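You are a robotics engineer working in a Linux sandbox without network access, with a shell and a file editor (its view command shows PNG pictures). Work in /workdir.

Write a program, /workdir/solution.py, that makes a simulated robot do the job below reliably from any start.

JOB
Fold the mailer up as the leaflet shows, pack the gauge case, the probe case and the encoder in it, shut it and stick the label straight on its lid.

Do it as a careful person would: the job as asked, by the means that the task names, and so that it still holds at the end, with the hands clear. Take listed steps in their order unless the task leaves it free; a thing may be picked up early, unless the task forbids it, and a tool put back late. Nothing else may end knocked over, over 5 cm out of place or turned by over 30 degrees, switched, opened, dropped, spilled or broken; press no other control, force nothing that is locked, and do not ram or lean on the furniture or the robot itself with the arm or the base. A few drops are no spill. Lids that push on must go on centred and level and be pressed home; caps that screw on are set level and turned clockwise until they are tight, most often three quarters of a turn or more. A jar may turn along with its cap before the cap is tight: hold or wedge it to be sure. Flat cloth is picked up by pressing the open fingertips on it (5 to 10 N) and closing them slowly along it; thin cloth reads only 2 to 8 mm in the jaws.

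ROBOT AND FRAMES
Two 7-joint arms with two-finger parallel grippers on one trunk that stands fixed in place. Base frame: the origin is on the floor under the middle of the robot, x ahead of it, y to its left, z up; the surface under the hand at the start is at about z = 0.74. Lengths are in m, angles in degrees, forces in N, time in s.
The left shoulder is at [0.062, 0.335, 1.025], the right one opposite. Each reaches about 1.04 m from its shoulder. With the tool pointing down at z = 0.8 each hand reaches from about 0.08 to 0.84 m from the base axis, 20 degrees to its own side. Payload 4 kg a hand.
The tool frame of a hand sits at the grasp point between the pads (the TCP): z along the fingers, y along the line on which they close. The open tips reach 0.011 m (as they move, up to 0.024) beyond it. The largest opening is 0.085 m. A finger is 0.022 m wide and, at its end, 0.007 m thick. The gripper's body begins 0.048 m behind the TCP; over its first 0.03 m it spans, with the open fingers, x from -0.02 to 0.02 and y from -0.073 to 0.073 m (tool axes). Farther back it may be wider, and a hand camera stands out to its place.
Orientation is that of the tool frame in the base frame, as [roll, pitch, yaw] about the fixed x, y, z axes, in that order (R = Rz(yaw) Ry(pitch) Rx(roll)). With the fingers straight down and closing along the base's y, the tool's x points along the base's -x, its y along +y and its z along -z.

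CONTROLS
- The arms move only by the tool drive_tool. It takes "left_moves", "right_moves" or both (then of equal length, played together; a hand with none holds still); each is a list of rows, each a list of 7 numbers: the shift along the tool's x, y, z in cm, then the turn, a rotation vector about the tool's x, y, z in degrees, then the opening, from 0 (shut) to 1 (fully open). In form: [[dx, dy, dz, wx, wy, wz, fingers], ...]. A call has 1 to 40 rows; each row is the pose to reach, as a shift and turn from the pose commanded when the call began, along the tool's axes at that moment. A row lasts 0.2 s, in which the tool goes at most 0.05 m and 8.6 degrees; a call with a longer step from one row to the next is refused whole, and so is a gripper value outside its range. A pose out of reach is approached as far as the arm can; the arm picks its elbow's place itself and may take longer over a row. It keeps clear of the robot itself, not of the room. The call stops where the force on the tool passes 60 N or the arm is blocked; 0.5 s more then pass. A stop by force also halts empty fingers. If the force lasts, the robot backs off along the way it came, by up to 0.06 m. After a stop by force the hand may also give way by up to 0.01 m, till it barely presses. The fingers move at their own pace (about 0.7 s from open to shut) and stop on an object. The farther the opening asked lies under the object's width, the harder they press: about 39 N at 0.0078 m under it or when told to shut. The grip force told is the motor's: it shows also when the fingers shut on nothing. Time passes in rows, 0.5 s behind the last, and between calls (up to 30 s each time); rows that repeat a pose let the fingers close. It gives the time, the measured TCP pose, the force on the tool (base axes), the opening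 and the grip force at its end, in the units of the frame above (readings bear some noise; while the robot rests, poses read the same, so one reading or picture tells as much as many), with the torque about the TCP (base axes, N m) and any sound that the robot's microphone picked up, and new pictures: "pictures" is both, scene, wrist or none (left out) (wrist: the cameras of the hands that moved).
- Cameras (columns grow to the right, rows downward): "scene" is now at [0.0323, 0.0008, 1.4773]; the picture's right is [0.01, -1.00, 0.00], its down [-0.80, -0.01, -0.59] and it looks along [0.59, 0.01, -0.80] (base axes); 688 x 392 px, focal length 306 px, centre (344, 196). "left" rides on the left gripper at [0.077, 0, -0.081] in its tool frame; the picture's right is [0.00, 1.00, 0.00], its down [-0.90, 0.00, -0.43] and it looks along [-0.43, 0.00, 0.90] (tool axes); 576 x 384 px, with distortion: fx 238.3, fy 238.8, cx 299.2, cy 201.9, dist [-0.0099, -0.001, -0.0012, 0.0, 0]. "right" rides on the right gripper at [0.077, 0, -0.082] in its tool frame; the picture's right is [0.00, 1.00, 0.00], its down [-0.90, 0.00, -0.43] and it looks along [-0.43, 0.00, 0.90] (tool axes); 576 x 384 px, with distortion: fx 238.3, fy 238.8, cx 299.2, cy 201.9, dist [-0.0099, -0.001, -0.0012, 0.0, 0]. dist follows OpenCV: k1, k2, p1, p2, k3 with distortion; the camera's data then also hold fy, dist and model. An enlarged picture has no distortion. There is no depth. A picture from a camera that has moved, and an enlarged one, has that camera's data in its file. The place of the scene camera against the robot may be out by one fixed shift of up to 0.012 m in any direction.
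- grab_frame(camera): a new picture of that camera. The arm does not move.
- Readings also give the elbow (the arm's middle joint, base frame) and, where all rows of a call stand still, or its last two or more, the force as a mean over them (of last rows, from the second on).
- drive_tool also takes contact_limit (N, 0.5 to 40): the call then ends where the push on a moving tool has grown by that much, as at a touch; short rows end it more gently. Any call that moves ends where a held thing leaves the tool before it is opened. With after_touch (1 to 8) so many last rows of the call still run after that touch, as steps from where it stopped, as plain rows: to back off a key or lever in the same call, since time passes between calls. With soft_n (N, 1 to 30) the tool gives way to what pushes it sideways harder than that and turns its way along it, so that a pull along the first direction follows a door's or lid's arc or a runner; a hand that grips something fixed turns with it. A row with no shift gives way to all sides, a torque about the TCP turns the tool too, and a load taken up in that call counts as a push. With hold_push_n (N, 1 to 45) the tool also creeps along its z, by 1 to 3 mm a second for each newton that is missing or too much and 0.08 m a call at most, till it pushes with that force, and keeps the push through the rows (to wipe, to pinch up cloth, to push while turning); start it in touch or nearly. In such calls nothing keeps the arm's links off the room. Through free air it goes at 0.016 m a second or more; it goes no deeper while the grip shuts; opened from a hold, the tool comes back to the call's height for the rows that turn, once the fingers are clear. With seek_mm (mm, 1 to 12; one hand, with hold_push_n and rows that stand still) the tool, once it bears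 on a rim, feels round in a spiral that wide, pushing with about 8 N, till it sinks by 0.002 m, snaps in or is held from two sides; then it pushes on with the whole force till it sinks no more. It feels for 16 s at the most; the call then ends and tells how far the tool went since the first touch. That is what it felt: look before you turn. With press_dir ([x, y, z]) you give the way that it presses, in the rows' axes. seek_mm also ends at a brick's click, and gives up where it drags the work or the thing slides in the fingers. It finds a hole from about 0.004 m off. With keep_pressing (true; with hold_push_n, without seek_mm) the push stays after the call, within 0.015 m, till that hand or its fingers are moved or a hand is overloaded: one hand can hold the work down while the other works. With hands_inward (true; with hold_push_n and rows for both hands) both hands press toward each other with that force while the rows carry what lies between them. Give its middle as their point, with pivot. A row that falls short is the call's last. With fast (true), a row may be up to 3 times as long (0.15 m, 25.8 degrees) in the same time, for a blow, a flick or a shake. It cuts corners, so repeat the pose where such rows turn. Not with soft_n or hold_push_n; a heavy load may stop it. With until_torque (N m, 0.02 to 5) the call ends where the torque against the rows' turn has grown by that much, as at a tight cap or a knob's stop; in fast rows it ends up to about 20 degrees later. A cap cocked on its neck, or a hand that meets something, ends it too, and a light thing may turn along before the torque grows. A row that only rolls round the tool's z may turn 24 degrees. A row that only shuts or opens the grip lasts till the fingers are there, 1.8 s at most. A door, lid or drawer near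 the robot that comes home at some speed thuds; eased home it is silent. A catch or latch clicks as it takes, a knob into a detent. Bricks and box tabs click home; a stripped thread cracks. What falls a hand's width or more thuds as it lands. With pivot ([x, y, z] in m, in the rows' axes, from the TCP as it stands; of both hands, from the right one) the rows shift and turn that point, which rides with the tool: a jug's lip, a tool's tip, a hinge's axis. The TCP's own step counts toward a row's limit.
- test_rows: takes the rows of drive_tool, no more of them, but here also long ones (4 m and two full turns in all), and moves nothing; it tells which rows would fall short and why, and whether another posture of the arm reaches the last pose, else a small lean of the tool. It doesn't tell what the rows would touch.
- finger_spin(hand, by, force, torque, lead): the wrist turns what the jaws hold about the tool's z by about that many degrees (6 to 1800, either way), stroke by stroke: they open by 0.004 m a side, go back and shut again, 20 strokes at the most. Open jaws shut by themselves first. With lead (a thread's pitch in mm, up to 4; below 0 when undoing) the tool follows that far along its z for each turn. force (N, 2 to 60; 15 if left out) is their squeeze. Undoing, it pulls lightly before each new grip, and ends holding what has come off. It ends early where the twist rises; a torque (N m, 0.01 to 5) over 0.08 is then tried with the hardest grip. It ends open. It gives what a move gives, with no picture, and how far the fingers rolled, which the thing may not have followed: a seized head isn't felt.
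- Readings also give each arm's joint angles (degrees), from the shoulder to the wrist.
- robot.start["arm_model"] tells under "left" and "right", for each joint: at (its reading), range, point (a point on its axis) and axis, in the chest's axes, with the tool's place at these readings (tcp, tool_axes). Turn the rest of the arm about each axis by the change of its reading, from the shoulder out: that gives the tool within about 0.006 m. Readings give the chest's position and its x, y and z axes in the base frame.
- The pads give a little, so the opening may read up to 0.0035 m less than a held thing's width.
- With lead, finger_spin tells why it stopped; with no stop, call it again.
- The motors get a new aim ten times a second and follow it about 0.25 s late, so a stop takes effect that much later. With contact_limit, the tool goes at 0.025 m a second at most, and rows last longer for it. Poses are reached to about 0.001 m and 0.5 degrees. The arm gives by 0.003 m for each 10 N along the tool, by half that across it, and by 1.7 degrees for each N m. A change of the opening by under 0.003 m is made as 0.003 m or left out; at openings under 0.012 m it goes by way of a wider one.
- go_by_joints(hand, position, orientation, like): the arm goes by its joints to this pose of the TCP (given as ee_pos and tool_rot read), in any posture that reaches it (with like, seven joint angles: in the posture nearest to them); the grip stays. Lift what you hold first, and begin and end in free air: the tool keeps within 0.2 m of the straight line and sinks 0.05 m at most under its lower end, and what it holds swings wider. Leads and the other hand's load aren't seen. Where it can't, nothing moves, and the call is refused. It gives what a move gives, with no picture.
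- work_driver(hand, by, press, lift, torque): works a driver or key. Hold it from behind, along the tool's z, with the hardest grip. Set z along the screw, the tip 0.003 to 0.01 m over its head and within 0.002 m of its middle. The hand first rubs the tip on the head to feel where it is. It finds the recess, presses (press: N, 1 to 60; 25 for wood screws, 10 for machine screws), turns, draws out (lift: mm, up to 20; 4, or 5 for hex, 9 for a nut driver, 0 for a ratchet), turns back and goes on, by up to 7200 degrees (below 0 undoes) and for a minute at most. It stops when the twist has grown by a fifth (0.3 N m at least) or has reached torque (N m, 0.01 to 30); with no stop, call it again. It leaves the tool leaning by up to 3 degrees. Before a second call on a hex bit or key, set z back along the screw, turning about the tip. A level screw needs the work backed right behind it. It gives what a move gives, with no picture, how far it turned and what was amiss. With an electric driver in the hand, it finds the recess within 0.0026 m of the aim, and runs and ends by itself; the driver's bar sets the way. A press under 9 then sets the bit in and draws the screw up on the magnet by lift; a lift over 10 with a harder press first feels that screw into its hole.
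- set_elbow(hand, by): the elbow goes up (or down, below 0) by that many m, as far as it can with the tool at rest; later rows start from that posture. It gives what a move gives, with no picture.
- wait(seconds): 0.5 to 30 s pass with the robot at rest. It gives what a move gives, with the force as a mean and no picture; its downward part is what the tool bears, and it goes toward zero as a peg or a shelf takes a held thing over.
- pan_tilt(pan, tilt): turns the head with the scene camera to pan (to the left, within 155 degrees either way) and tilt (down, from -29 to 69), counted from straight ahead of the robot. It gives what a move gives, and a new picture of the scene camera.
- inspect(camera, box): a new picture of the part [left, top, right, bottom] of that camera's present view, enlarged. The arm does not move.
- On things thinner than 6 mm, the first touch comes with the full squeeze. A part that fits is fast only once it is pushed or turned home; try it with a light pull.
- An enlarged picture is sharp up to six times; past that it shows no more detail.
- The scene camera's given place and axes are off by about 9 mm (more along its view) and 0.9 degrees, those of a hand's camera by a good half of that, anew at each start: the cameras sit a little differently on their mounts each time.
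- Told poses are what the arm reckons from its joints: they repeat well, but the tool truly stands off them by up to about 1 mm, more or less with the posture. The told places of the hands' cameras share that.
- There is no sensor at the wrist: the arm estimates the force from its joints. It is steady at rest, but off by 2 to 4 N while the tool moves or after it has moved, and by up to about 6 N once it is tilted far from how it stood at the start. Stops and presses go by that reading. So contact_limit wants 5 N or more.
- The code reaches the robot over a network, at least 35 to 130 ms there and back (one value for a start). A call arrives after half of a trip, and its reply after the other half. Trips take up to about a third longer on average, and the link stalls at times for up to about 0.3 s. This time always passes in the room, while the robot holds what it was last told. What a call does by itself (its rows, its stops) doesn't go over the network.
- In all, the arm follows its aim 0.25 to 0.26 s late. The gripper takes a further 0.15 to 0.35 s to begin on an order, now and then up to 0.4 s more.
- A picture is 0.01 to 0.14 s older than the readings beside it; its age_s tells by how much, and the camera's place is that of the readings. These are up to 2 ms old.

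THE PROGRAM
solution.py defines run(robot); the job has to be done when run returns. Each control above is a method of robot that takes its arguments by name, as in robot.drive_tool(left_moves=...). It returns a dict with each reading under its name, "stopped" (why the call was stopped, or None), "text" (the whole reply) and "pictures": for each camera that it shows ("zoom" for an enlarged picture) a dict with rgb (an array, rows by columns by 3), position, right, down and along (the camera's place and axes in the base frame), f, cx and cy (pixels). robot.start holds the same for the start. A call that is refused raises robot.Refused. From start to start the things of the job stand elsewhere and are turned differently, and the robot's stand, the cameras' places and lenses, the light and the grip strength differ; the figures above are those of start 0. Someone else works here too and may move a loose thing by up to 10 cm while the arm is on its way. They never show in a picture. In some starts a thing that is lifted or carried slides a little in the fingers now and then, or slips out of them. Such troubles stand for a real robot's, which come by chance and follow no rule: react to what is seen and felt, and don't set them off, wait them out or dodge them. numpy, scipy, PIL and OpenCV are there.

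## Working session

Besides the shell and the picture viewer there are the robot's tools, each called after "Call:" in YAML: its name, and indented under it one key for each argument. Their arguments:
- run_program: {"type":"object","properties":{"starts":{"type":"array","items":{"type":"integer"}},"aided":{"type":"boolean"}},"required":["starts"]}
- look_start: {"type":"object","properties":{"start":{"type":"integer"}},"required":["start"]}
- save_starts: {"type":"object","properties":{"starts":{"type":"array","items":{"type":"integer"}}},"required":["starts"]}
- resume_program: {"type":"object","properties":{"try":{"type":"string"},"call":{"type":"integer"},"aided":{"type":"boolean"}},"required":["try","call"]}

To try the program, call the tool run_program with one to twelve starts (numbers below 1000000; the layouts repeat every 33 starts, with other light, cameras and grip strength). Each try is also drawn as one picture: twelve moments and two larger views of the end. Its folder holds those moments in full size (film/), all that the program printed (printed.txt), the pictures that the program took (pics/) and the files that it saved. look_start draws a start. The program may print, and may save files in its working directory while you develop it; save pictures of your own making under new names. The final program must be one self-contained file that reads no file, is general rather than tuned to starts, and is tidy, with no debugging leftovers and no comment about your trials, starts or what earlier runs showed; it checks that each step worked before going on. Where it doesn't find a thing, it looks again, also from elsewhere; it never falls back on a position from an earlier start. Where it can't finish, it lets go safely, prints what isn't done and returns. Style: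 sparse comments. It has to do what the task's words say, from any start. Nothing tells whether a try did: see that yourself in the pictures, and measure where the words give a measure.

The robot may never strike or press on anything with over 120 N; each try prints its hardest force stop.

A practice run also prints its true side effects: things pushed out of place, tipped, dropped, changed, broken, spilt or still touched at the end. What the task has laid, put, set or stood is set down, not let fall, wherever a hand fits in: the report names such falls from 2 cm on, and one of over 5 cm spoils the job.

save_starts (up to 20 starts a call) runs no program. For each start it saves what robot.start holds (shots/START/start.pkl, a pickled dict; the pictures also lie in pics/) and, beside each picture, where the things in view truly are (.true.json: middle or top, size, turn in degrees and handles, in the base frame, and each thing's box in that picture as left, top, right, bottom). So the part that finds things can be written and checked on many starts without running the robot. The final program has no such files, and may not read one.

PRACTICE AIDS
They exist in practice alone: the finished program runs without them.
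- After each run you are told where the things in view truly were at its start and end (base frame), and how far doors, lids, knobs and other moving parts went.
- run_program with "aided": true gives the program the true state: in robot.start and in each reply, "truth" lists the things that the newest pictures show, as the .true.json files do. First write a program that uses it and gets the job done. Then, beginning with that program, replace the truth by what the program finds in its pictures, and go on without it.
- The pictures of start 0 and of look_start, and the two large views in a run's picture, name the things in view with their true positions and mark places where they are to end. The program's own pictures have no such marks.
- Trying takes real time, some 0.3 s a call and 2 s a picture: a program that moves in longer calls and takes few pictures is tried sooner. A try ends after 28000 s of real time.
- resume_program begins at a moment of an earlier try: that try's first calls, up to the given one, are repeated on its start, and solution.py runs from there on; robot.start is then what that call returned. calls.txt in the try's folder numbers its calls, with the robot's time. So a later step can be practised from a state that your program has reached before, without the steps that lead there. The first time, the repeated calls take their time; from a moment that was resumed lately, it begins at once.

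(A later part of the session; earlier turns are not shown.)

```bash
cd /workdir; cat src/c_eyes.py src/dev.py
```

```text
def best_of(options, enough):
    """Of (place, share) pairs, the place that is best borne out, if that is enough."""
    place, share = max(options, key=lambda option: option[1], default=(None, 0))
    SHARES.append(round(float(share), 2))
    return place if share >= enough else None


def find_blank(view, enough=0.5):
    mask = view.colour['brown'] > 1
    places = [Frame(*middle, yaw).moved(0, -75, 0) for _, middle in view.patches(mask, 0, 700, 3000) for yaw in range(0, 360, 3)]
    return best_of([settle(view, BLANK, match(view, mask, BLANK, places, 56), 'brown')], enough) if places else None


def find_thing(view, thing, allowed):
    options, area = [], thing.length * thing.width / 100
    for hull, middle in view.patches((view.colour[thing.colour] > 1) & allowed, thing.HEIGHT / 2, 0.5 * area, 2.4 * area):
        place = match(view, view.filled([hull]), thing.solid, [Frame(*middle, yaw) for yaw in range(0, 180, 5)], 12)
        options.append(settle(view, thing.solid, place, thing.colour))
    return best_of(options, 0.45)


def find_label(view):
    """The label on its feeder: a white square in a dark patch, toward whose middle its top points."""
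    options = []
    for feeder, behind in view.patches((view.colour['dark'] > 1) & (view.colour['brown'] < 0.7), 45, 110, 420):
        for hull, middle in view.patches((view.colour['white'] > 1) & (view.filled([feeder]) > 0), 75, 55, 125):
            yaw = heading(behind - middle) - 90
            place = match(view, view.filled([hull]), LABEL, [Frame(*middle, yaw + turned) for turned in range(-45, 45, 3)], 16)
            options.append(settle(view, LABEL, place, 'white'))
    return best_of(options, 0.45)


def find_edge(view):
    """The x of the table's front edge, where its light top gives way to its dark face."""
    xs, ys = np.arange(0.56, 0.20, -0.002), np.arange(-0.3, 0.35, 0.004)
    light = np.median(sample(view.light, view.project(np.stack(np.broadcast_arrays(xs[:, None], ys, TABLE), -1)), 1), 1)
    drop = light[:-3] - light[3:]
    first = np.flatnonzero(drop > max(0.15, 0.7 * drop.max()))
    return xs[first[0] + 2] if len(first) else None


def follow(view, box, folds, span=24, turns=(0, 2, 4, 7)):
    """The mailer's place near its last one, and the share of its outline that bears it out."""
    loose = [crease for crease, angle in folds.items() if angle % 90]
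    place = match(view, view.colour['brown'] > 1, mailer(folds), [box.moved(0, 0, turned) for turned in np.union1d(turns, np.negative(turns))], span)

    def model(numbers):
        solid = mailer({**folds, **{crease: folds[crease] + more for crease, more in zip(loose, numbers[3:])}})
        return solid, [view.project(place.moved(*numbers[:3]).point(solid.corners))]

    numbers, share = adjust(model, (6, 6, 2, *[5] * len(loose)), [view], 'brown')
    FITTED.clear(); FITTED.update({crease: round(folds[crease] + more) for crease, more in zip(loose, numbers[3:])})
    return place.moved(*numbers[:3]), share


def area(xs, ys, zs=(0,)):
    return np.array([(x, y, TABLE + z) for z in zs for x, y in zip(np.repeat(xs, 2), (*ys, *ys[::-1]))])


class Eyes:
    """The cameras, and what is known of the mailer: its place (box) and the angles of its creases (folds)."""

    SPREAD = {'scene': [14] * 3 + [1.0] * 3, 'left': [5] * 3 + [0.5] * 3, 'right': [5] * 3 + [0.5] * 3}

    def __init__(self, rig):
        self.rig = rig
        self.errors = {camera: np.zeros(6) for camera in self.SPREAD}
        self.scene = View(rig.call('pan_tilt', pan=0, tilt=50)['pictures']['scene'], self.errors['scene'])
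        self.box, self.folds, self.edge = None, {}, None

    def view(self, camera, region):
        """An enlarged picture that takes in these points."""
        whole = self.scene if camera == 'scene' else View(self.rig.call('grab_frame', camera=camera)['pictures'][camera], self.errors[camera])
        pixels = np.clip(whole.project(region), 0, whole.shape[::-1]).astype(int)
        reply = self.rig.call('inspect', camera=camera, box=[*pixels.min(0).tolist(), *pixels.max(0).tolist()])
        SAVE(self, camera, reply)
        return View(reply['pictures']['zoom'], self.errors[camera])

    def hover(self, hand, spot, yaw):
        """Hold a hand's camera over a spot, on the side of it that yaw names."""
        pose = Frame(*spot[:2], yaw).tip((80, 0, 270), lean(0, 0, X), 85)
        self.rig.approach(hand, [self.rig.chain[hand].within_reach(pose)], 1.02)

    def search(self, name, find, region):
        """Look for something with the scene camera, and failing that with a hand's from several places."""
        middle = region.mean(0)
        hand = 'left' if middle[1] > 0 else 'right'
        for shift in (None, None, (0, 0), (-0.1, 0), (0.1, 0)):
            if shift is not None:
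                self.hover(hand, np.clip(middle[:2] + shift, -0.3, [0.75, 0.3]), 180)
            found = find(self.view('scene' if shift is None else hand, region))
            if shift or found is None:
                self.rig.stand_clear()
            if found is not None:
                return found
        raise Failed(f'the {name} was not found')

    def calibrate(self):
        """Find how each camera sits on its mount, from views of the flat blank."""
        for _ in range(3):
            self.blank(0.1)
            region = self.box.point(1.15 * BLANK.corners[1])
            views = [('scene', self.view('scene', region))]
            for side, hand in HAND.items():
                for x, y, yaw in ((-0.03, 0.1, 180), (-0.05, -0.03, 90), (-0.1, 0.1, 0)):
                    self.hover(hand, self.box.point((0, 75))[:2] + (x, -side * y), side * yaw)
                    views.append((hand, self.view(hand, region)))
                self.rig.stand_clear(hand)
            if self.reconcile(views) > 0.7:
                self.edge = self.search('edge of the table', find_edge, area((0.2, 0.56), (-0.3, 0.35)))
                return
        raise Failed('the cameras could not be matched to each other')

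    def reconcile(self, views):
        """Fit the cameras' errors so that all views show the blank in one place; returns how well they then do."""
        found = [(camera, view, find_blank(view, 0.1)) for camera, view in views]
        found = [(camera, view, place) for camera, view, place in found if place]
        if len(found) < len(views) - 1 or found[0][0] != 'scene':
            return 0
        spread = np.array([30, 30, 3, *np.ravel(list(self.SPREAD.values()))])

        def model(numbers):
            errors = dict(zip(self.SPREAD, numbers[3:].reshape(3, 6)))
            corners = self.box.moved(*numbers[:3]).point(BLANK.corners)
            return BLANK, [view.project(corners, errors[camera]) for camera, view, _ in found]

        seen = np.array([view.project(place.point(BLANK.corners)) for _, view, place in found])
        rough = least_squares(lambda numbers: np.append((model(numbers)[1] - seen) / 10, numbers / spread), 0 * spread).x
        numbers, share = adjust(model, spread, [view for _, view, _ in found], 'brown', start=rough)
        for camera, error in zip(self.SPREAD, numbers[3:].reshape(3, 6)):
            self.errors[camera][:] = error
        TRACE(self.rig, 'cal', (round(share, 2), numbers.round(1).tolist()))
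        return share

    def note(self, box, folds):
        self.box, self.folds = box, folds
        self.rig.obstacles = cKDTree(box.point(mailer(folds).points()))
        CHECK(self)
        return box

    def blank(self, enough=0.5):
        return self.note(self.search('blank', lambda view: find_blank(view, enough), area((0.25, 0.95), (-0.45, 0.45))), {})

    def label(self):
        return self.search('label', find_label, area((self.edge, self.edge + 0.5), (-0.7, -0.15), (0, 0.08)))

    def label_closely(self):
        rough = self.label()
        self.hover('right', rough.origin, 180)
        return find_label(self.view('right', rough.moved(0, 20, 0).point(block(190, 190, 0, 80).corners.reshape(-1, 3)))) or rough

    def things(self, things):
        region = area((self.edge + 0.005, self.edge + 0.53), (-0.05, 0.65))

        def find(view):
            taken = cv2.dilate(view.covered(mailer(self.folds), self.box).astype(np.uint8), np.ones((7, 7)))
            places = {thing: find_thing(view, thing, view.filled([view.project(region)]) > taken) for thing in things}
            return places if all(places.values()) else None

        return self.search(' or '.join(thing.name for thing in things), find, region)

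    def track(self, expected=()):
        """Find the mailer again; returns whether its creases look as expected rather than as they were."""
        after = {**self.folds, **dict(expected)}
        corners = np.vstack([mailer(folds).corners[1] for folds in (self.folds, after)])
        for margin, span, turns in ((35, 24, (0, 2, 4, 7)), (130, 120, range(0, 61, 3))):
            view = self.view('scene', self.box.point(np.vstack([corners + margin * (X + Y), corners - margin * (X + Y)])))
            evidence = np.where(view.colour['brown'] > 1, 1, -0.5)
            box, share = follow(view, self.box, after, span, turns)
            worked = evidence[view.covered(mailer(after), box)].sum() > evidence[view.covered(mailer(self.folds), box)].sum() - 200
            SHARES.append((round(share, 2), int(evidence[view.covered(mailer(after), box)].sum() - evidence[view.covered(mailer(self.folds), box)].sum())))
            if not worked:
                box, share = follow(view, self.box, self.folds, span, turns)
            if share > 0.33:
                self.note(box, after if worked else self.folds)
                return worked
        raise Failed('the mailer was lost from sight')
SHARES = []; FITTED = {}
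def TRACE(rig, hand, what, pose=None):
    print('   >', hand[0], what, '' if pose is None else np.round(1000*(rig.measured(hand)[0]-pose[0])).tolist())
def truth(r): return {t['name']:t for t in r.get('truth',[])}
def project0(pic,P):
    d=np.asarray(P,float)-pic['position']; z=d@pic['along']
    return np.stack([pic['cx']+pic['f']*(d@pic['right'])/z, pic['cy']+pic['f']*(d@pic['down'])/z],-1)
def box_from_truth(r, old=None):
    T=truth(r)
    if 'mailer' not in T: return old
    m=T['mailer']; a=m['yaw']
    P={'mailer front wall':(0,-66.4),'mailer back wall':(0,66.4),'mailer left outer wall':(-108.4,0),'mailer right outer wall':(108.4,0)}
    for n,s in (('left',-1),('right',1)):
        o=T.get(f'mailer {n} outer wall')
        if o and abs(o['now'])<3: P[f'mailer {n} wall top']=(s*183.4,0); P[f'mailer {n} inner wall']=(s*190.1,0)
    P={k:v for k,v in P.items() if k in T}
    A=np.array(list(P.values())+[(0,0)])/1000; Q=np.array([T[k]['pivot'][:2] for k in P]+[m['centre'][:2]])
    fit=least_squares(lambda v:np.r_[(A@turn(Z,v[2])[:2,:2].T+v[:2]-Q).ravel(),(v[2]-a)*.001],[*m['centre'][:2],a]).x
    return Frame(*fit)
def look(rig,tag='',cam='scene',r=None):
    r=r or rig.robot.grab_frame(camera=cam); T=truth(r); m=T.get('mailer',{})
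    A={n[7:]:t['now'] for n,t in T.items() if 'now' in t}
    F=' '.join(h[0].upper()+str(np.round(rig.force(h)).astype(int).tolist()).replace(' ','') for h in HAND.values() if np.linalg.norm(rig.force(h))>3.5)
    print(' ',tag,f"t{rig.state['time']:.0f}",F,*((m['centre'][:2],m['yaw'],m['tilt'] or '') if m else ()),' '.join(f"{''.join(w[0] for w in k.split()) if k!='lid' else k}={v:.0f}" for k,v in sorted(A.items()) if abs(v)>1.5 and not ((k.endswith('ear') and 83<v<92.5) or ('wall' in k and 87.5<v<92.5)))); return r
def qs(rig): print('   q',*[f"{h[0]}{np.round(rig.state[h+'_joint angles']).astype(int).tolist()} ey{rig.state[h+'_elbow'][1]:.2f}" for h in HAND.values()])
SHOTS=[]
def zoom(rig,B,tag='',size=260,c=(0,30,70)):
    r=look(rig,tag); pic=r['pictures']['scene']; u,v=project0(pic,B.point(c)); w=size*pic['f']/900
    z=rig.robot.inspect(camera='scene',box=[int(u-w),int(v-w*.57),int(u+w),int(v+w*.57)])['pictures']['zoom']['rgb'].copy()
    cv2.putText(z,str(tag),(5,22),0,0.7,(255,0,0),2); SHOTS.append(z)
    n=len(SHOTS); im=np.zeros((392*((n+2)//3),688*3,3),np.uint8)
    for i,t in enumerate(SHOTS): im[392*(i//3):392*(i//3)+t.shape[0],688*(i%3):688*(i%3)+t.shape[1]]=t[:392,:688]
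    cv2.imwrite('shots.png',cv2.resize(im,None,fx=.7,fy=.7,interpolation=cv2.INTER_AREA)[...,::-1]); return r
def tipnow(rig,B,h): p,R=rig.measured(h); return B.local(p+R[:,2]*tip_reach(rig.gap(h))/1000).round(1).tolist()


def peek(rig,B,cam,c,size,tag=''):
    pic=rig.robot.grab_frame(camera=cam)['pictures'][cam]; P=B.point(c); u,v=project0(pic,P); w=size/1000*pic['f']/((P-pic['position'])@pic['along'])
    H,W=pic['rgb'].shape[:2]; h=w*H/W; u=np.clip(u,w,W-w); v=np.clip(v,h,H-h)
    z=rig.robot.inspect(camera=cam,box=[int(u-w),int(v-h),int(u+w),int(v+h)])['pictures']['zoom']['rgb'].copy()
    cv2.putText(z,str(tag),(5,22),0,0.7,(255,0,0),2); SHOTS.append(z)
    n=len(SHOTS); im=np.zeros((392*((n+2)//3),688*min(n,3),3),np.uint8)
    for i,t in enumerate(SHOTS): im[392*(i//3):392*(i//3)+t.shape[0],688*(i%3):688*(i%3)+t.shape[1]]=t[:392,:688]
    cv2.imwrite('shots.png',cv2.resize(im,None,fx=.7,fy=.7,interpolation=cv2.INTER_AREA)[...,::-1])
def lab(rig,tag,B=None):
    r=rig.robot.grab_frame(camera='scene'); t=truth(r).get('label')
    print(' ',tag,'g',round(rig.gap('right'),1),np.round(rig.force('right')@B.axes).astype(int).tolist(),np.round(tipnow(rig,B,'right')).astype(int).tolist(),t and (B.local(t['centre']).round().astype(int).tolist(),round(t['yaw']-B.yaw),t['tilt'],t['foot_top_z']))
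import pickle,sys
DATA=[]; LAST={}
def caller(skip=('view','search','track','note','step','<lambda>','find','blank','SAVE','CHECK','caller')):
    f=sys._getframe(1)
    while f.f_code.co_name in skip: f=f.f_back
    return f.f_code.co_name
def SAVE(eyes,cam,r):
    T=truth(r); LAST.update(T); LAST['r']=r
    st={k:v for k,v in eyes.rig.state.items() if k not in('pictures','text','truth','arm_model')}
    d=dict(tag=caller(),cam=cam,zoom=r['pictures']['zoom'],truth=T,state=st,errors={k:v.copy() for k,v in eyes.errors.items()},folds=dict(eyes.folds),box=eyes.box and (*eyes.box.origin[:2],eyes.box.yaw),edge=eyes.edge)
    pickle.dump(d,open(f'd{len(DATA):03d}.pkl','wb')); DATA.append(cam)
def off(B,f,per=360): return np.r_[B.local(f.origin)[:2],wrap(f.yaw-B.yaw,per)].round(1).tolist()
def CHECK(eyes):
    B=box_from_truth(LAST['r']); b=eyes.box
    tag=f"{len(DATA)-1} {STEP[0] if caller() in('fold_tray','fold_lid','shut') else caller()} {SHARES[-1:]} "+(f"e{off(B,b)}" if B else f"{b.origin[:2].round(3)} {b.yaw:.1f} "+' '.join(f"{''.join(w[0] for w in k.split())}={v}" for k,v in FITTED.items() if k in('front','back','lid')))
    look(eyes.rig,tag,r=LAST['r']); SHARES.clear()
STEP=['']
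def tof(name): t=LAST.get(name); return t and Frame(*t['centre'][:2],t['yaw'])

import builtins,os
def print(*a):
    if os.path.exists('/workdir/dry.py') and 'dry' in sys.modules: return builtins.print(*a)
    with open('log.txt','a') as f: builtins.print(*a,file=f)
def ang(rig,B,hand,tag):
    T={}
    for c in ('scene',hand): T.update(truth(rig.robot.grab_frame(camera=c)))
    print(tag,tipnow(rig,B,hand),rig.gap(hand),np.round(rig.force(hand)).tolist(),[T.get(f'mailer {hand} {k}',{}).get('now') for k in('outer wall','wall top','inner wall')])
```

```bash
cd /workdir; cat src/cc_arrange.py src/d_fold.py
```

```text
class Arranger:
    """Slides things out of the way, and the flat blank to where both hands can work on it."""

    CELL, CORNER, SHAPE = 0.005, np.array([0.25, -0.60]), (140, 260)
    ROOM_LEFT = [(0, -150), (-315, -150), (-315, 50), (-270, 80), (-270, 600), (0, 600)]
    ROOM_RIGHT = [(0, -110), (360, -110), (360, 65), (325, 65), (325, 160), (200, 160), (200, 280), (0, 280)]
    FEEDER = [(-60, -50), (60, -50), (60, 92), (-60, 92)]

    def __init__(self, rig, eyes):
        self.rig, self.eyes, self.edge = rig, eyes, eyes.edge
        self.cells = self.CORNER + self.CELL * np.moveaxis(np.indices(self.SHAPE), 0, -1)

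    def cover(self, outlines):
        mask = np.zeros(self.SHAPE, np.uint8)
        for outline in outlines:
            cv2.fillPoly(mask, [np.round((outline[:, :2] - self.CORNER)[:, ::-1] / self.CELL).astype(np.int32)], 1)
        return mask

    def barred(self, outlines, thing, place, margin):
        """Where the thing's middle cannot be without coming this near to the outlines."""
        shape = thing.outline(Frame(*self.cells[20, 20], place.yaw), margin)
        return cv2.dilate(self.cover(outlines), self.cover([shape])[:41, :41]) > 0

    def workplace(self, label):
        """The blank's place: clear of the feeder, with its front wall over the table's edge."""
        feeder = self.cover([label.point(self.FEEDER)])
        shoulder = self.rig.chain['right'].shoulder

        def drawback(place):
            x, y, _ = place.origin
            return ((self.cover([place.point(self.ROOM_RIGHT)]) & feeder).sum() / 500 + abs(x - 0.49) + abs(y - 0.035)
                    + 20 * max(0, np.hypot(x - shoulder[0], y - shoulder[1]) - 0.584))

        return min((Frame(self.edge + x, y, -90) for x in np.linspace(0.055, 0.12, 14) for y in np.linspace(0.01, 0.08, 15)), key=drawback)

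    def way_out(self, thing, places, solid, needed, farthest=0.82, apart=12):
        """The cost and the course of a slide to a place that is within easy reach and outside the needed room."""
        place = places[thing]
        others = [other.outline(places[other]) for other in places if other is not thing]
        x, y = self.cells[..., 0], self.cells[..., 1]
        leftmost = max(0.415, *(spot.origin[1] for spot in places.values()))
        off = (x < self.edge + 0.045) | (x > max(self.edge + 0.46, place.origin[0] + 0.01)) | (y > leftmost + 0.005)
        price = 1.0 + 10 * self.barred(solid + others, thing, place, 14) + 300 * (self.barred(solid + others, thing, place, 2) | off)
        taken = self.barred(solid + needed, thing, place, 10) | self.barred(others, thing, place, apart) | off
        cost = np.where(taken | (x > farthest) | (y < 0.1), 1e5, 30 * self.barred(others, thing, place, 35) + 300 * np.maximum(x - 0.66, 0))
        cross = cv2.getStructuringElement(cv2.MORPH_CROSS, (3, 3))
        for _ in range(120):
            cost = np.minimum(cost, np.minimum(cv2.erode(cost, cross) + price, cv2.erode(cost, None) + 1.41 * price))
        course = [tuple(np.round((place.origin[:2] - self.CORNER) / self.CELL).astype(int))]
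        while True:
            row, column = course[-1]
            lowest = min(((row + i, column + j) for i in (0, -1, 1) for j in (0, -1, 1)), key=lambda cell: cost[cell])
            if lowest == course[-1]:
                return cost[course[0]], [place.origin[:2], *(self.cells[cell] for cell in course[:0:-3][::-1])]
            course.append(lowest)

    def slide(self, course):
        """Move a thing along the table with a fingertip on its top."""
        rig, chain = self.rig, self.rig.chain['left']
        yaw = heading(course[0] - chain.shoulder[:2]) - 90
        camera = X if max(course[0][1], course[-1][1]) > 0.33 else -X
        for tilt in (10, -10, 25, 35, 45):
            path = [Frame(*spot, yaw).tip((0, 0, Thing.HEIGHT + 4 * abs(sin(tilt))), lean(0, -tilt, camera)) for spot in course]
            above = shifted(path[0], -0.05 * path[0][1][:, 2])
            if chain.best([above, *path])[0] < 2:
                break
        rig.approach('left', [above, *path], 0.88)
        rig.go('left', path[0], step=0.015)
        depth = rig.press('left', 9, 0.007)
        rig.go('left', *(shifted(pose, depth) for pose in path), dwell=1)
        rig.go('left', shifted(path[-1], 0.004 * Z), chain.within_reach(shifted(path[-1], 0.06 * Z)), step=0.015)

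    def clear(self, box, goal):
        """Slide one thing out of the way of the blank and the hands; returns whether it did."""
        places = self.eyes.things(THINGS)
        solid = [box.point(panel) for panel in BLANK.outlines()]
        swept = [box.toward(goal, part).point(panel) for panel in BLANK.outlines() for part in np.linspace(0, 1, 13)]
        needed = [goal.point(self.ROOM_LEFT), *swept]
        room = self.cover(needed)
        ways = [self.way_out(thing, places, solid, needed) for thing in THINGS if (room & self.cover([thing.outline(places[thing], 2)])).any()]
        TRACE(self.rig, 'left', [(round(c), np.round(w[0], 3).tolist(), np.round(w[-1], 3).tolist()) for c, w in ways])
        for most in (500, 2500):
            courses = [course for cost, course in ways if cost < most]
            if courses:
                self.slide(max(courses, key=lambda course: course[-1][1]))
                return True
        return False

    def drag(self, box, goal):
        """Slide the blank toward its goal under a fingertip of each hand."""
        rig, swing = self.rig, wrap(goal.yaw - box.yaw)
        part = 1 / np.ceil(abs(swing) / 62 + 1e-6)
        far = max(np.linalg.norm(box.local(goal.origin)), 2.5 * abs(swing))
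        way = [box.toward(goal, t) for t in np.linspace(0, part * (1.1 + 3 / far), 9)]
        pairs = [((-140, 0), (140, 0)), ((0, 200), (0, -30))]
        spots = max(pairs + [pair[::-1] for pair in pairs], key=lambda pair: unit(np.subtract(*way[4].point(pair)))[1])
        paths = {hand: [Frame(*step.point(spot)[:2], wrap(step.yaw - way[4].yaw) - 90).tip((0, 0, 4), lean(10 * side, 0, Y))
                        for step in way] for (side, hand), spot in zip(HAND.items(), spots)}
        for hand, path in paths.items():
            rig.approach(hand, [shifted(path[0], 0.04 * Z), *path], 0.88)
        rig.move({hand: path[:1] for hand, path in paths.items()}, step=0.015)
        depth = {hand: rig.press(hand, 11, 0.010) for hand in paths}
        rig.move({hand: [shifted(pose, depth[hand]) for pose in path] for hand, path in paths.items()}, step=0.015, swing=4, dwell=1)
        rig.move({hand: [shifted(path[-1], lift * Z) for lift in (0.004, 0.05)] for hand, path in paths.items()}, step=0.012)

    def prepare(self):
        goal = self.workplace(self.eyes.label())
        for _ in range(14):
            self.rig.stand_clear()
            box = self.eyes.blank()
            if self.clear(box, goal):
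                continue
            if box.near(goal, 7, 2):
                return
            self.drag(box, goal)
        raise Failed('the blank could not be brought into place')


class Folder:
    """The strokes that fold the mailer. One hand holds its bottom down while the other works."""

    # Holds: the hand, its place on the mailer, its axes and the height from which it comes.
    ON_BACK_WALL = 'left', (25, 100), lean(-22, 15, -X), 0.93
    IN_FRONT = 'right', (35, -34), lean(15, -18, -Y), 0.93
    AT_BACK = 'right', (45, 30), lean(20, -5, -Y), 0.87
    FROM_LEFT = 'left', (-35, -2), lean(-15, -4, -X), 0.90
    FROM_RIGHT = 'right', (35, -2), lean(15, -4, X), 0.90
    UNDER_TUCK = 'left', (-25, 0), lean(-5, -20, -Y), 0.96

    def __init__(self, rig, eyes):
        self.rig, self.eyes, self.held = rig, eyes, None

    @property
    def box(self):
        return self.eyes.box

    def hold(self, hold, folds=()):
        if hold is self.held:
            return
        self.release()
        rig, (hand, spot, axes, height) = self.rig, hold
        touch = 3 + np.abs(axes[2, :2]) @ [11, 4]
        path = [self.box.tip((*spot, touch) - back * axes[:, 2], axes) for back in (100, 4, 0)]
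        rig.approach(hand, path, height)
        rig.go(hand, *path[1:])
        rig.press(hand, 28)
        rig.bearing[hand], self.held = 28, hold
        self.eyes.folds.update(folds)
        self.eyes.track()

    def release(self, back=0.15):
        if self.held:
            rig, hand, self.held = self.rig, self.held[0], None
            rig.ease(hand, 0.005)
            rig.go(hand, shifted(rig.aimed[hand], -back * rig.aimed[hand][1][:, 2]))

    def step(self, name, folds, stroke, *arguments):
        """Do a stroke, and again if it didn't feel right or the creases don't stand at these angles after it."""
        STEP[0] = name
        for _ in range(3):
            felt = stroke(*arguments) is not False
            if self.eyes.track(folds if felt else {}) and felt:
                return
            print('RETRY', name, felt)
        raise Failed(f'the {name} would not fold')

    def stroke(self, hand, *path, **options):
        if self.rig.go(hand, *path, step=0.01, contact_limit=32, **options):
            raise Failed('a fold met more resistance than it should')

    def holds_card(self, hand, layers=1):
        TRACE(self.rig, hand, f'gap {self.rig.gap(hand):.1f}') if not 1.5 < self.rig.gap(hand) < 5 * layers else 0
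        return bool(1.5 < self.rig.gap(hand) < 5 * layers)

    def tip_height(self, hand):
        position, axes = self.rig.measured(hand)
        return self.box.local(position)[2] + TIP * axes[2, 2]

    def pry_front_wall(self):
        rig, axes = self.rig, lean(0, 0, -Y)
        rig.approach('right', [self.box.tip((25, -165, 60), axes), self.box.tip((25, -60, 60), axes)])
        self.hold(self.ON_BACK_WALL)
        box = self.box
        rig.go('right', box.tip((25, -160, 8), axes), box.tip((25, -160, -3), axes), step=0.02)
        arc = [wall(-1, a).at(68, 25) - (0, 11, 4.5 + 0.4 * max(0, a - 40)) for a in (0, 5, 10, 20, 30, 40, 50, 60)]
        arc += [wall(-1, a).behind(55, 25, axes) for a in (80, 90)]
        rig.go('right', box.tip(arc[0], axes), step=0.006)
        rig.go('right', *(box.tip(p, axes) for p in arc[1:]), step=0.008)
        rig.go('right', box.tip((25, -150, 50), axes), box.tip((25, -150, 95), axes))

    def crack_back_crease(self):
        """With the back wall held down, swing the bottom up by the front wall."""
        self.hold(self.ON_BACK_WALL)
        rig, box = self.rig, self.box

        def pinch(swing, slope, gap=0.0, out=50, aside=0):
            hinge = np.array([25, 66.4 - 132.8 * cos(swing), 1.5 + 132.8 * sin(swing)])
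            along, across = np.array([0, -cos(slope), sin(slope)]), np.array([0, sin(slope), cos(slope)])
            return box.tip(hinge + out * along + aside * across, aim(-along, -X), gap)

        take = [pinch(0, 65, 70, 110, -12), pinch(0, 65, 70, 48, -12), pinch(0, 65, 30, 48, 0), pinch(0, 65)]
        up = [pinch(swing, 65 + swing / 2) for swing in range(10, 81, 10)]
        rig.approach('right', take + up, 0.88)
        rig.go('right', *take[1:], dwell=4, step=0.02)
        if not self.holds_card('right'):
            rig.go('right', take[1], take[0])
            return False
        rig.go('right', *up, step=0.015)
        rig.go('right', *up[-2:2:-1], step=0.015)
        self.release(0.05)
        rig.go('left', rig.chain['left'].within_reach(shifted(rig.aimed['left'], np.array([0, 0.20, 0.12]))))
        rig.go('right', *up[2::-1], pinch(0, 55), step=0.015)
        rig.go('right', pinch(0, 55, 50), pinch(0, 55, 50), pinch(0, 55, 50, 110))
        rig.go('right', rig.chain['right'].within_reach(shifted(rig.aimed['right'], np.array([0, -0.20, 0.08]))))

    def fold_back_wall(self):
        """Carry the lid up by its wing, slide down its back and press the wall over."""
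        rig = self.rig
        self.hold(self.IN_FRONT, {'rocked': 0, 'back': 27})
        box, axes = self.box, turn(Z, 30) @ lean(-50, 0, Y)

        def carry(wall_fold, lid_fold=0, aside=0):
            panel = lid(lid_fold, 1, wall_fold)
            return box.tip(panel.at(104, -160 - aside, -12) + 22 * axes[:, 2], axes)

        def behind(panel, out, side, x, y):
            return box.tip(panel.behind(out, side, lean(x, y, Y)), lean(x, y, Y))

        up = [shifted(carry(14, 0, 45), 0.04 * Z), carry(14, 0, 40), carry(14), *(carry(a) for a in range(20, 101, 10))]
        down = [behind(wall(1, 102), *key) for key in ((160, -125, -42, 8), (130, -90, -32, 12), (95, -60, -22, 15), (60, -35, -12, 16))]
        over = [behind(wall(1, a), 58, -35, -12, 20) for a in (115, 130, 145, 160)]
        out = [behind(lid(-25, 1, 112), 30, -60, -22, 15), behind(lid(-22, 1, 106), 70, -100, -35, 10),
               carry(98, -22), carry(80, -30), carry(80, -30, 45)]
        rig.approach('left', up + down + over + out)
        rig.go('left', *up[1:], step=0.02)
        rig.go('left', *down, *over, step=0.015)
        rig.press('left', 40); print('  back tip', round(self.tip_height('left'), 1), np.round(rig.force('left')))
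        rig.go('left', *over[::-1], *out, step=0.015)
        self.release(0.09)

    def fold_front_wall(self):
        rig = self.rig
        self.hold(self.AT_BACK)
        box, axes = self.box, lean(0, -15, -Y)

        def under(fold, away=0):
            return box.tip(wall(-1, fold).at(75, -30, -1.5) + axes @ (11 + away, 0, 20), axes)

        def behind(fold):
            tool = lean(np.interp(fold, [75, 120], [0, -20]), np.interp(fold, [75, 120], [-15, 0]), -Y)
            return box.tip(wall(-1, fold).behind(np.interp(fold, [75, 125, 160], [55, 62, 52]), -30, tool), tool)

        up = [shifted(under(30, 20), 0.06 * Z), under(30, 20), *(under(a) for a in range(30, 71, 10))]
        over = [behind(a) for a in range(85, 161, 15)]
        rig.approach('left', up + over)
        rig.go('left', *up[1:], *over, step=0.015); print('  front tip', round(self.tip_height('left'), 1), np.round(rig.force('left')))
        rig.go('left', shifted(over[-1], 0.01 * rig.downward('left')), step=0.005)
        rig.press('left', 24, 0.012); print('  front tip', round(self.tip_height('left'), 1), np.round(rig.force('left')))
        rig.go('left', *over[::-1], box.tip((-30, -105, 60), axes), box.tip((-30, -115, 110), axes), step=0.02)

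    def fold_ear(self, end, side):
        """Sweep an ear round until it lies against the inside of its wall."""
        rig, box, hand = self.rig, self.box, HAND[side]

        def behind(fold, flex=0):
            x, y = (15, 0) if end < 0 else (np.interp(fold, [15, 80], [50, 15]), np.interp(fold, [0, 60], [0, -10]))
            tool = lean(side * x, y, -Y)
            return box.tip(ear(end, side, 85 - flex, fold).behind(48, np.interp(fold, [0, 90], [30, 13]), tool), tool)

        if end < 0:
            entry = [shifted(behind(-58), 0.085 * Z), behind(-58), behind(-40)]
        else:
            entry = [box.tip((side * x, 128, z), lean(side * tilt, 0, -Y)) for x, z, tilt in ((195, 90, 40), (185, 40, 44), (140, 32, 50))]
        sweep = [behind(fold, np.interp(fold, [90, 170], [0, 4])) for fold in range(-25, 171, 15)]
        back = [behind(fold) for fold in range(150, 69, -20)]
        rig.approach(hand, entry + sweep + back, 0.87)
        rig.go(hand, *entry[1:], step=0.02)
        rig.go(hand, *sweep, step=0.015, dwell=1)
        rig.go(hand, *back, shifted(back[-1], box.axes @ (0.03 * side, 0, 0.095)))

    def nudge_walls(self, side):
        """A crease stops short of its rest on the side it comes from, so let both walls come from inside."""
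        rig, box, hand = self.rig, self.box, HAND[side]
        axes = lean(side * 15, 0, -Y)
        front = [box.tip(p, axes) for p in ((side * 60, -105, 110), (side * 60, -105, 55), wall(-1, 99, side).behind(56, 60, axes))]
        rig.approach(hand, front, 0.87)
        rig.go(hand, *front[1:], *front[1::-1], step=0.02)
        axes = lean(side * 45, -5, -Y)

        def behind(wall_fold, lid_fold, aside=0):
            return box.tip(lid(lid_fold, side, wall_fold).at(152, 97 + aside, -12) + 22 * axes[:, 2], axes)

        back = [behind(60, -32, 90), behind(60, -32), behind(75, -30), behind(90, -25), behind(90, -5), behind(90, 14)]
        rig.approach(hand, back, 0.90)
        rig.go(hand, *back[1:], step=0.02)
        rig.go(hand, behind(90, 0), behind(82, -8), behind(82, -8, 110), step=0.012)

    def pry_side(self, side):
        """Lift the edge of a side flap off the table by friction, so far that it stays up."""
        rig, box, hand = self.rig, self.box, HAND[side]
        axes = lean(0, 0, side * X)
        entry = [(272, 60), (272, 8), (271, -1)]
        arc = [(190 + 65 * cos(a), 65 * sin(a) - 1 - 0.3 * max(0, a - 35)) for a in (0, 5, 10, 20, 30, 40, 50, 60)]
        path = [box.tip((side * (x + 11), 0, z), axes) for x, z in (*entry, *arc, (205, 52), (265, 45), (275, 90))]
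        rig.approach(hand, path, 0.87)
        rig.go(hand, *path[1:3], step=0.02)
        rig.go(hand, path[3], step=0.006)
        rig.go(hand, *path[4:-2], step=0.008)
        rig.go(hand, *path[-2:])

    def roll_side(self, side):
        """Raise a side flap and roll it over the ears between the jaws."""
        rig, box, hand = self.rig, self.box, HAND[side]

        def leading(x, z, gap=0.0, tilt=42):
            """The pose with the inner fingertip at this X and Z."""
            middle = side * (x + gap / 2 * cos(tilt)), 0, z - gap / 2 * sin(tilt)
            return box.tip(middle, lean(side * tilt, 0, -Y), gap)

        def astride(tilt, depth, slack=0.0):
            """The pose with the fingertips on both legs of the fold, this far below its ridge."""
            middle = side * (105 - depth * sin(tilt)), 0, 78 - depth * cos(tilt)
            return box.tip(middle, lean(side * tilt, 0, -Y), 9.5 + slack + 2 * depth * sin(tilt) / cos(tilt))

        up = [leading(*key) for key in ((275, 90, 0, 18), (275, 12, 0, 18), (240, 13, 0, 31), (215, 22, 0, 38), (203, 32, 0, 41), (192, 51), (178, 68),
                                        (160, 81, 20), (140, 90, 40), (122, 94, 40), (106, 94.5, 40), (92, 88, 40), (84, 78, 38))]
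        over = [astride(*key) for key in ((36, 22), (29, 28), (22, 37), (15, 49), (10, 61), (6, 61), (3, 59), (0, 57, 4.5), (0, 66, 4.5))]
        rig.approach(hand, up + over, 0.87)
        rig.go(hand, up[1])
        self.stroke(hand, *up[2:])
        self.stroke(hand, *over, dwell=1)
        self.latch(side)
        rig.go(hand, shifted(rig.aimed[hand], 0.12 * Z))

    def latch(self, side):
        """Pinch the rolled wall together, so that its tabs stand over their slots, and press its ridge with the palm."""
        rig, hand, clicks = self.rig, HAND[side], self.rig.clicks
        for tilt in (0, -3, 3):
            astride = self.box.tip((side * 105, 0, 5), lean(side * tilt, 0, -Y), 14)
            rig.go(hand, astride, step=0.005)
            rig.grip(hand, 6 / 85, 3)
            for newtons in (26, 35, 44, 52):
                if rig.clicks == clicks:
                    rig.press(hand, newtons, 0.012)
            print('  latch', tilt, rig.clicks - clicks, tipnow(rig, self.box, hand), rig.gap(hand), np.round(rig.force(hand)))
            rig.ease(hand)
            if rig.clicks > clicks:
                return rig.grip(hand, 0.25, 3)
            rig.grip(hand, 14 / 85, 3)
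        raise Failed(f'the {hand} wall did not click into its slots')

    def bend_wing(self, side):
        """Take a wing by its top edge and turn it forward."""
        rig, box, hand = self.rig, self.box, HAND[side]

        def pinch(fold, gap=0.0, height=82):
            wing = lid(0, side, 89).beside(97, fold)
            slope = wing.side + 0.2 * wing.out
            return box.tip(wing.at(42, 82) + (height - 82) * slope, aim(-slope, wing.out), gap)

        take = [pinch(0, 60, 135), pinch(0, 60), pinch(0)]
        bend = [pinch(fold) for fold in range(15, 106, 15)]
        out = [pinch(80), pinch(58), pinch(58, 40), pinch(58, 40, 135)]
        rig.approach(hand, take + bend + out, 0.98)
        rig.go(hand, *take[1:], dwell=5)
        if not self.holds_card(hand):
            rig.go(hand, take[1], take[0])
            return False
        rig.go(hand, *bend)
        rig.go(hand, *out[:3], dwell=3)
        rig.go(hand, out[3])

    def crease_wing(self, side):
        """Pinch a wing flat on the lid, so that it springs back square."""
        rig, box, hand = self.rig, self.box, HAND[side]
        axes, crease = lean(side * 50, 0, side * X), lid(0, side, 89).beside(97, 0)

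        def jaws(out, lead, trail=-10.0, height=62):
            """The pose with the pads this far in front of the lid."""
            return box.tip(crease.at(out, height, (lead + trail) / 2), axes, lead - trail)

        entry = [jaws(72, 34, height=150), jaws(70, 34, height=70)]
        sweep = [jaws(40, 34), jaws(24, 42), jaws(6, 44), jaws(-10, 40), jaws(-22, 30), jaws(-27, 14, -5), jaws(-27, 2, 2)]
        out = [jaws(-26, 26, -6), jaws(0, 40, -6, 75), jaws(70, 40, -6, 125)]
        rig.approach(hand, entry + sweep + out, 0.96)
        rig.go(hand, entry[1])
        self.stroke(hand, *sweep[:-1])
        rig.go(hand, sweep[-1], dwell=5)
        pinched = self.holds_card(hand, 2)
        rig.go(hand, *out, step=0.015)
        return pinched

    def bend_tuck(self):
        """Take the tuck flap by its edge and bend it forward."""
        rig, box = self.rig, self.box

        def pinch(lid_fold, fold, gap=0.0, back=0):
            flap = lid(lid_fold, 1, 89).next(129.8, fold)
            slope = unit(flap.out + 0.8 * X)
            return box.tip(flap.at(38, 30) + back * slope, aim(-slope, X), gap)

        take = [pinch(0, 0, 70, 70), pinch(0, 0, 70), pinch(0, 0)]
        bend = [pinch(-fold / 6, fold) for fold in range(10, 101, 10)]
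        out = [pinch(-10, 75), pinch(-3, 55), pinch(-3, 55, 50), pinch(-3, 55, 50, 70)]
        rig.approach('right', take + bend + out, 1.05)
        rig.go('right', *take[1:], dwell=5)
        if not self.holds_card('right'):
            rig.go('right', take[1], take[0])
            return False
        rig.go('right', *bend, step=0.015)
        rig.go('right', *out[:3], step=0.015, dwell=3)
        rig.go('right', out[3])

    def jaws(self, front, back):
        """The pose with the fingertips at these two points, one before the other."""
        across = unit(back - front)
        return self.box.tip((front + back) / 2, aim(np.cross(across, X), X), np.linalg.norm(back - front))

    def on_tuck(self, lid_fold, fold, out, gap):
        front = lid(lid_fold, 1, 89).next(129.8, fold).at(out, 0, -1.5)
        return self.jaws(front, front + gap * Y)

    def crease_tuck(self):
        rig = self.rig
        curl = [self.on_tuck(*key) for key in ((-2, 50, 48, 75), (8, 63, 48, 75), (12, 80, 48, 72), (10, 100, 47, 58),
                                               (6, 120, 45, 44), (2, 145, 42, 27))]
        entry = shifted(curl[0], 0.025 * Z)
        out = [self.on_tuck(0, 120, 45, 55), self.on_tuck(0, 90, 45, 60), shifted(self.on_tuck(0, 90, 45, 60), 0.04 * Z)]
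        rig.approach('right', [entry, *curl, *out], 1.02)
        self.stroke('right', *curl)
        rig.go('right', *out, step=0.015)

    def shut_lid(self):
        """Curl the tuck flap between the jaws, steer it in behind the front wall and press the lid down."""
        rig, box = self.rig, self.box

        def astride(lid_fold, fold, out):
            top = lid(lid_fold, 1, 89)
            return self.jaws(top.next(129.8, fold).at(out, 0, -1.5), top.at(129.8 - out, 0, -1.5))

        def on_lid(lid_fold, gap, slope, deeper=0):
            back = lid(lid_fold, 1, 89).at(88, 0, deeper - 1.5)
            return self.jaws(back - gap * np.array([0, cos(slope), sin(slope)]), back)

        curl = [shifted(self.on_tuck(0, 80, 46, 70), 0.03 * Z), *(self.on_tuck(*key) for key in (
            (0, 80, 46, 70), (2, 98, 46, 56), (4, 112, 45, 45), (10, 122, 44, 40)))]
        carry = [astride(a, 122, 42) for a in (28, 38, 48, 58, 66)]
        press = [on_lid(68, 62, 25), on_lid(74, 72, 15), on_lid(82, 75, 8), on_lid(90, 75, 0), on_lid(90, 75, 0, 5), on_lid(90, 75, 0, 10)]
        rig.approach('right', curl + carry + press, 1.02)
        self.stroke('right', *curl[1:], *carry, *press)
        rig.go('right', press[-3], shifted(press[-3], 0.02 * Z), step=0.005)
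        rig.go('right', shifted(press[-3], 0.15 * Z))

    def fold_tray(self):
        self.step('front wall', {'front': 38}, self.pry_front_wall)
        self.step('back wall', {'rocked': 21, 'back': 21}, self.crack_back_crease)
        self.step('back wall', {'back': 82, 'lid': -29, 'left back ear': -39, 'right back ear': -39}, self.fold_back_wall)
        self.step('front wall', {'front': 85, 'left front ear': -37, 'right front ear': -37}, self.fold_front_wall)
        for side, name in HAND.items():
            self.hold(self.FROM_LEFT if side > 0 else self.AT_BACK)
            self.step(name + ' front ear', {name + ' front ear': 88, 'front': 81}, self.fold_ear, -1, side)
            self.step(name + ' back ear', {name + ' back ear': 88, 'back': 76 - 6 * side}, self.fold_ear, 1, side)
        self.step('lid', {'front': 87, 'back': 86, 'lid': -1}, self.nudge_walls, 1)
        for side, name in reversed(HAND.items()):
            self.hold(self.FROM_LEFT if side > 0 else self.FROM_RIGHT)
            self.step(name + ' side', {name + ' inner': 27}, self.pry_side, side)
            rolled = {name + ' outer': 90, name + ' ridge': 80, name + ' inner': 100, 'front': 90, 'back': 89}
            self.step(name + ' side', {**rolled, name + ' front ear': 90, name + ' back ear': 90}, self.roll_side, side)

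    def fold_lid(self):
        for side, name in HAND.items():
            self.hold(self.UNDER_TUCK if side > 0 else self.FROM_RIGHT)
            self.step(name + ' wing', {name + ' wing': 53}, self.bend_wing, side)
            self.step(name + ' wing', {name + ' wing': 93, 'lid': -3}, self.crease_wing, side)
        self.step('tuck flap', {'tuck': 49}, self.bend_tuck)
        self.step('tuck flap', {'tuck': 73}, self.crease_tuck)
        self.release()

    def shut(self):
        self.step('lid', {'lid': 90, 'tuck': 90, 'back': 90, 'left wing': 90, 'right wing': 90}, self.shut_lid)
```

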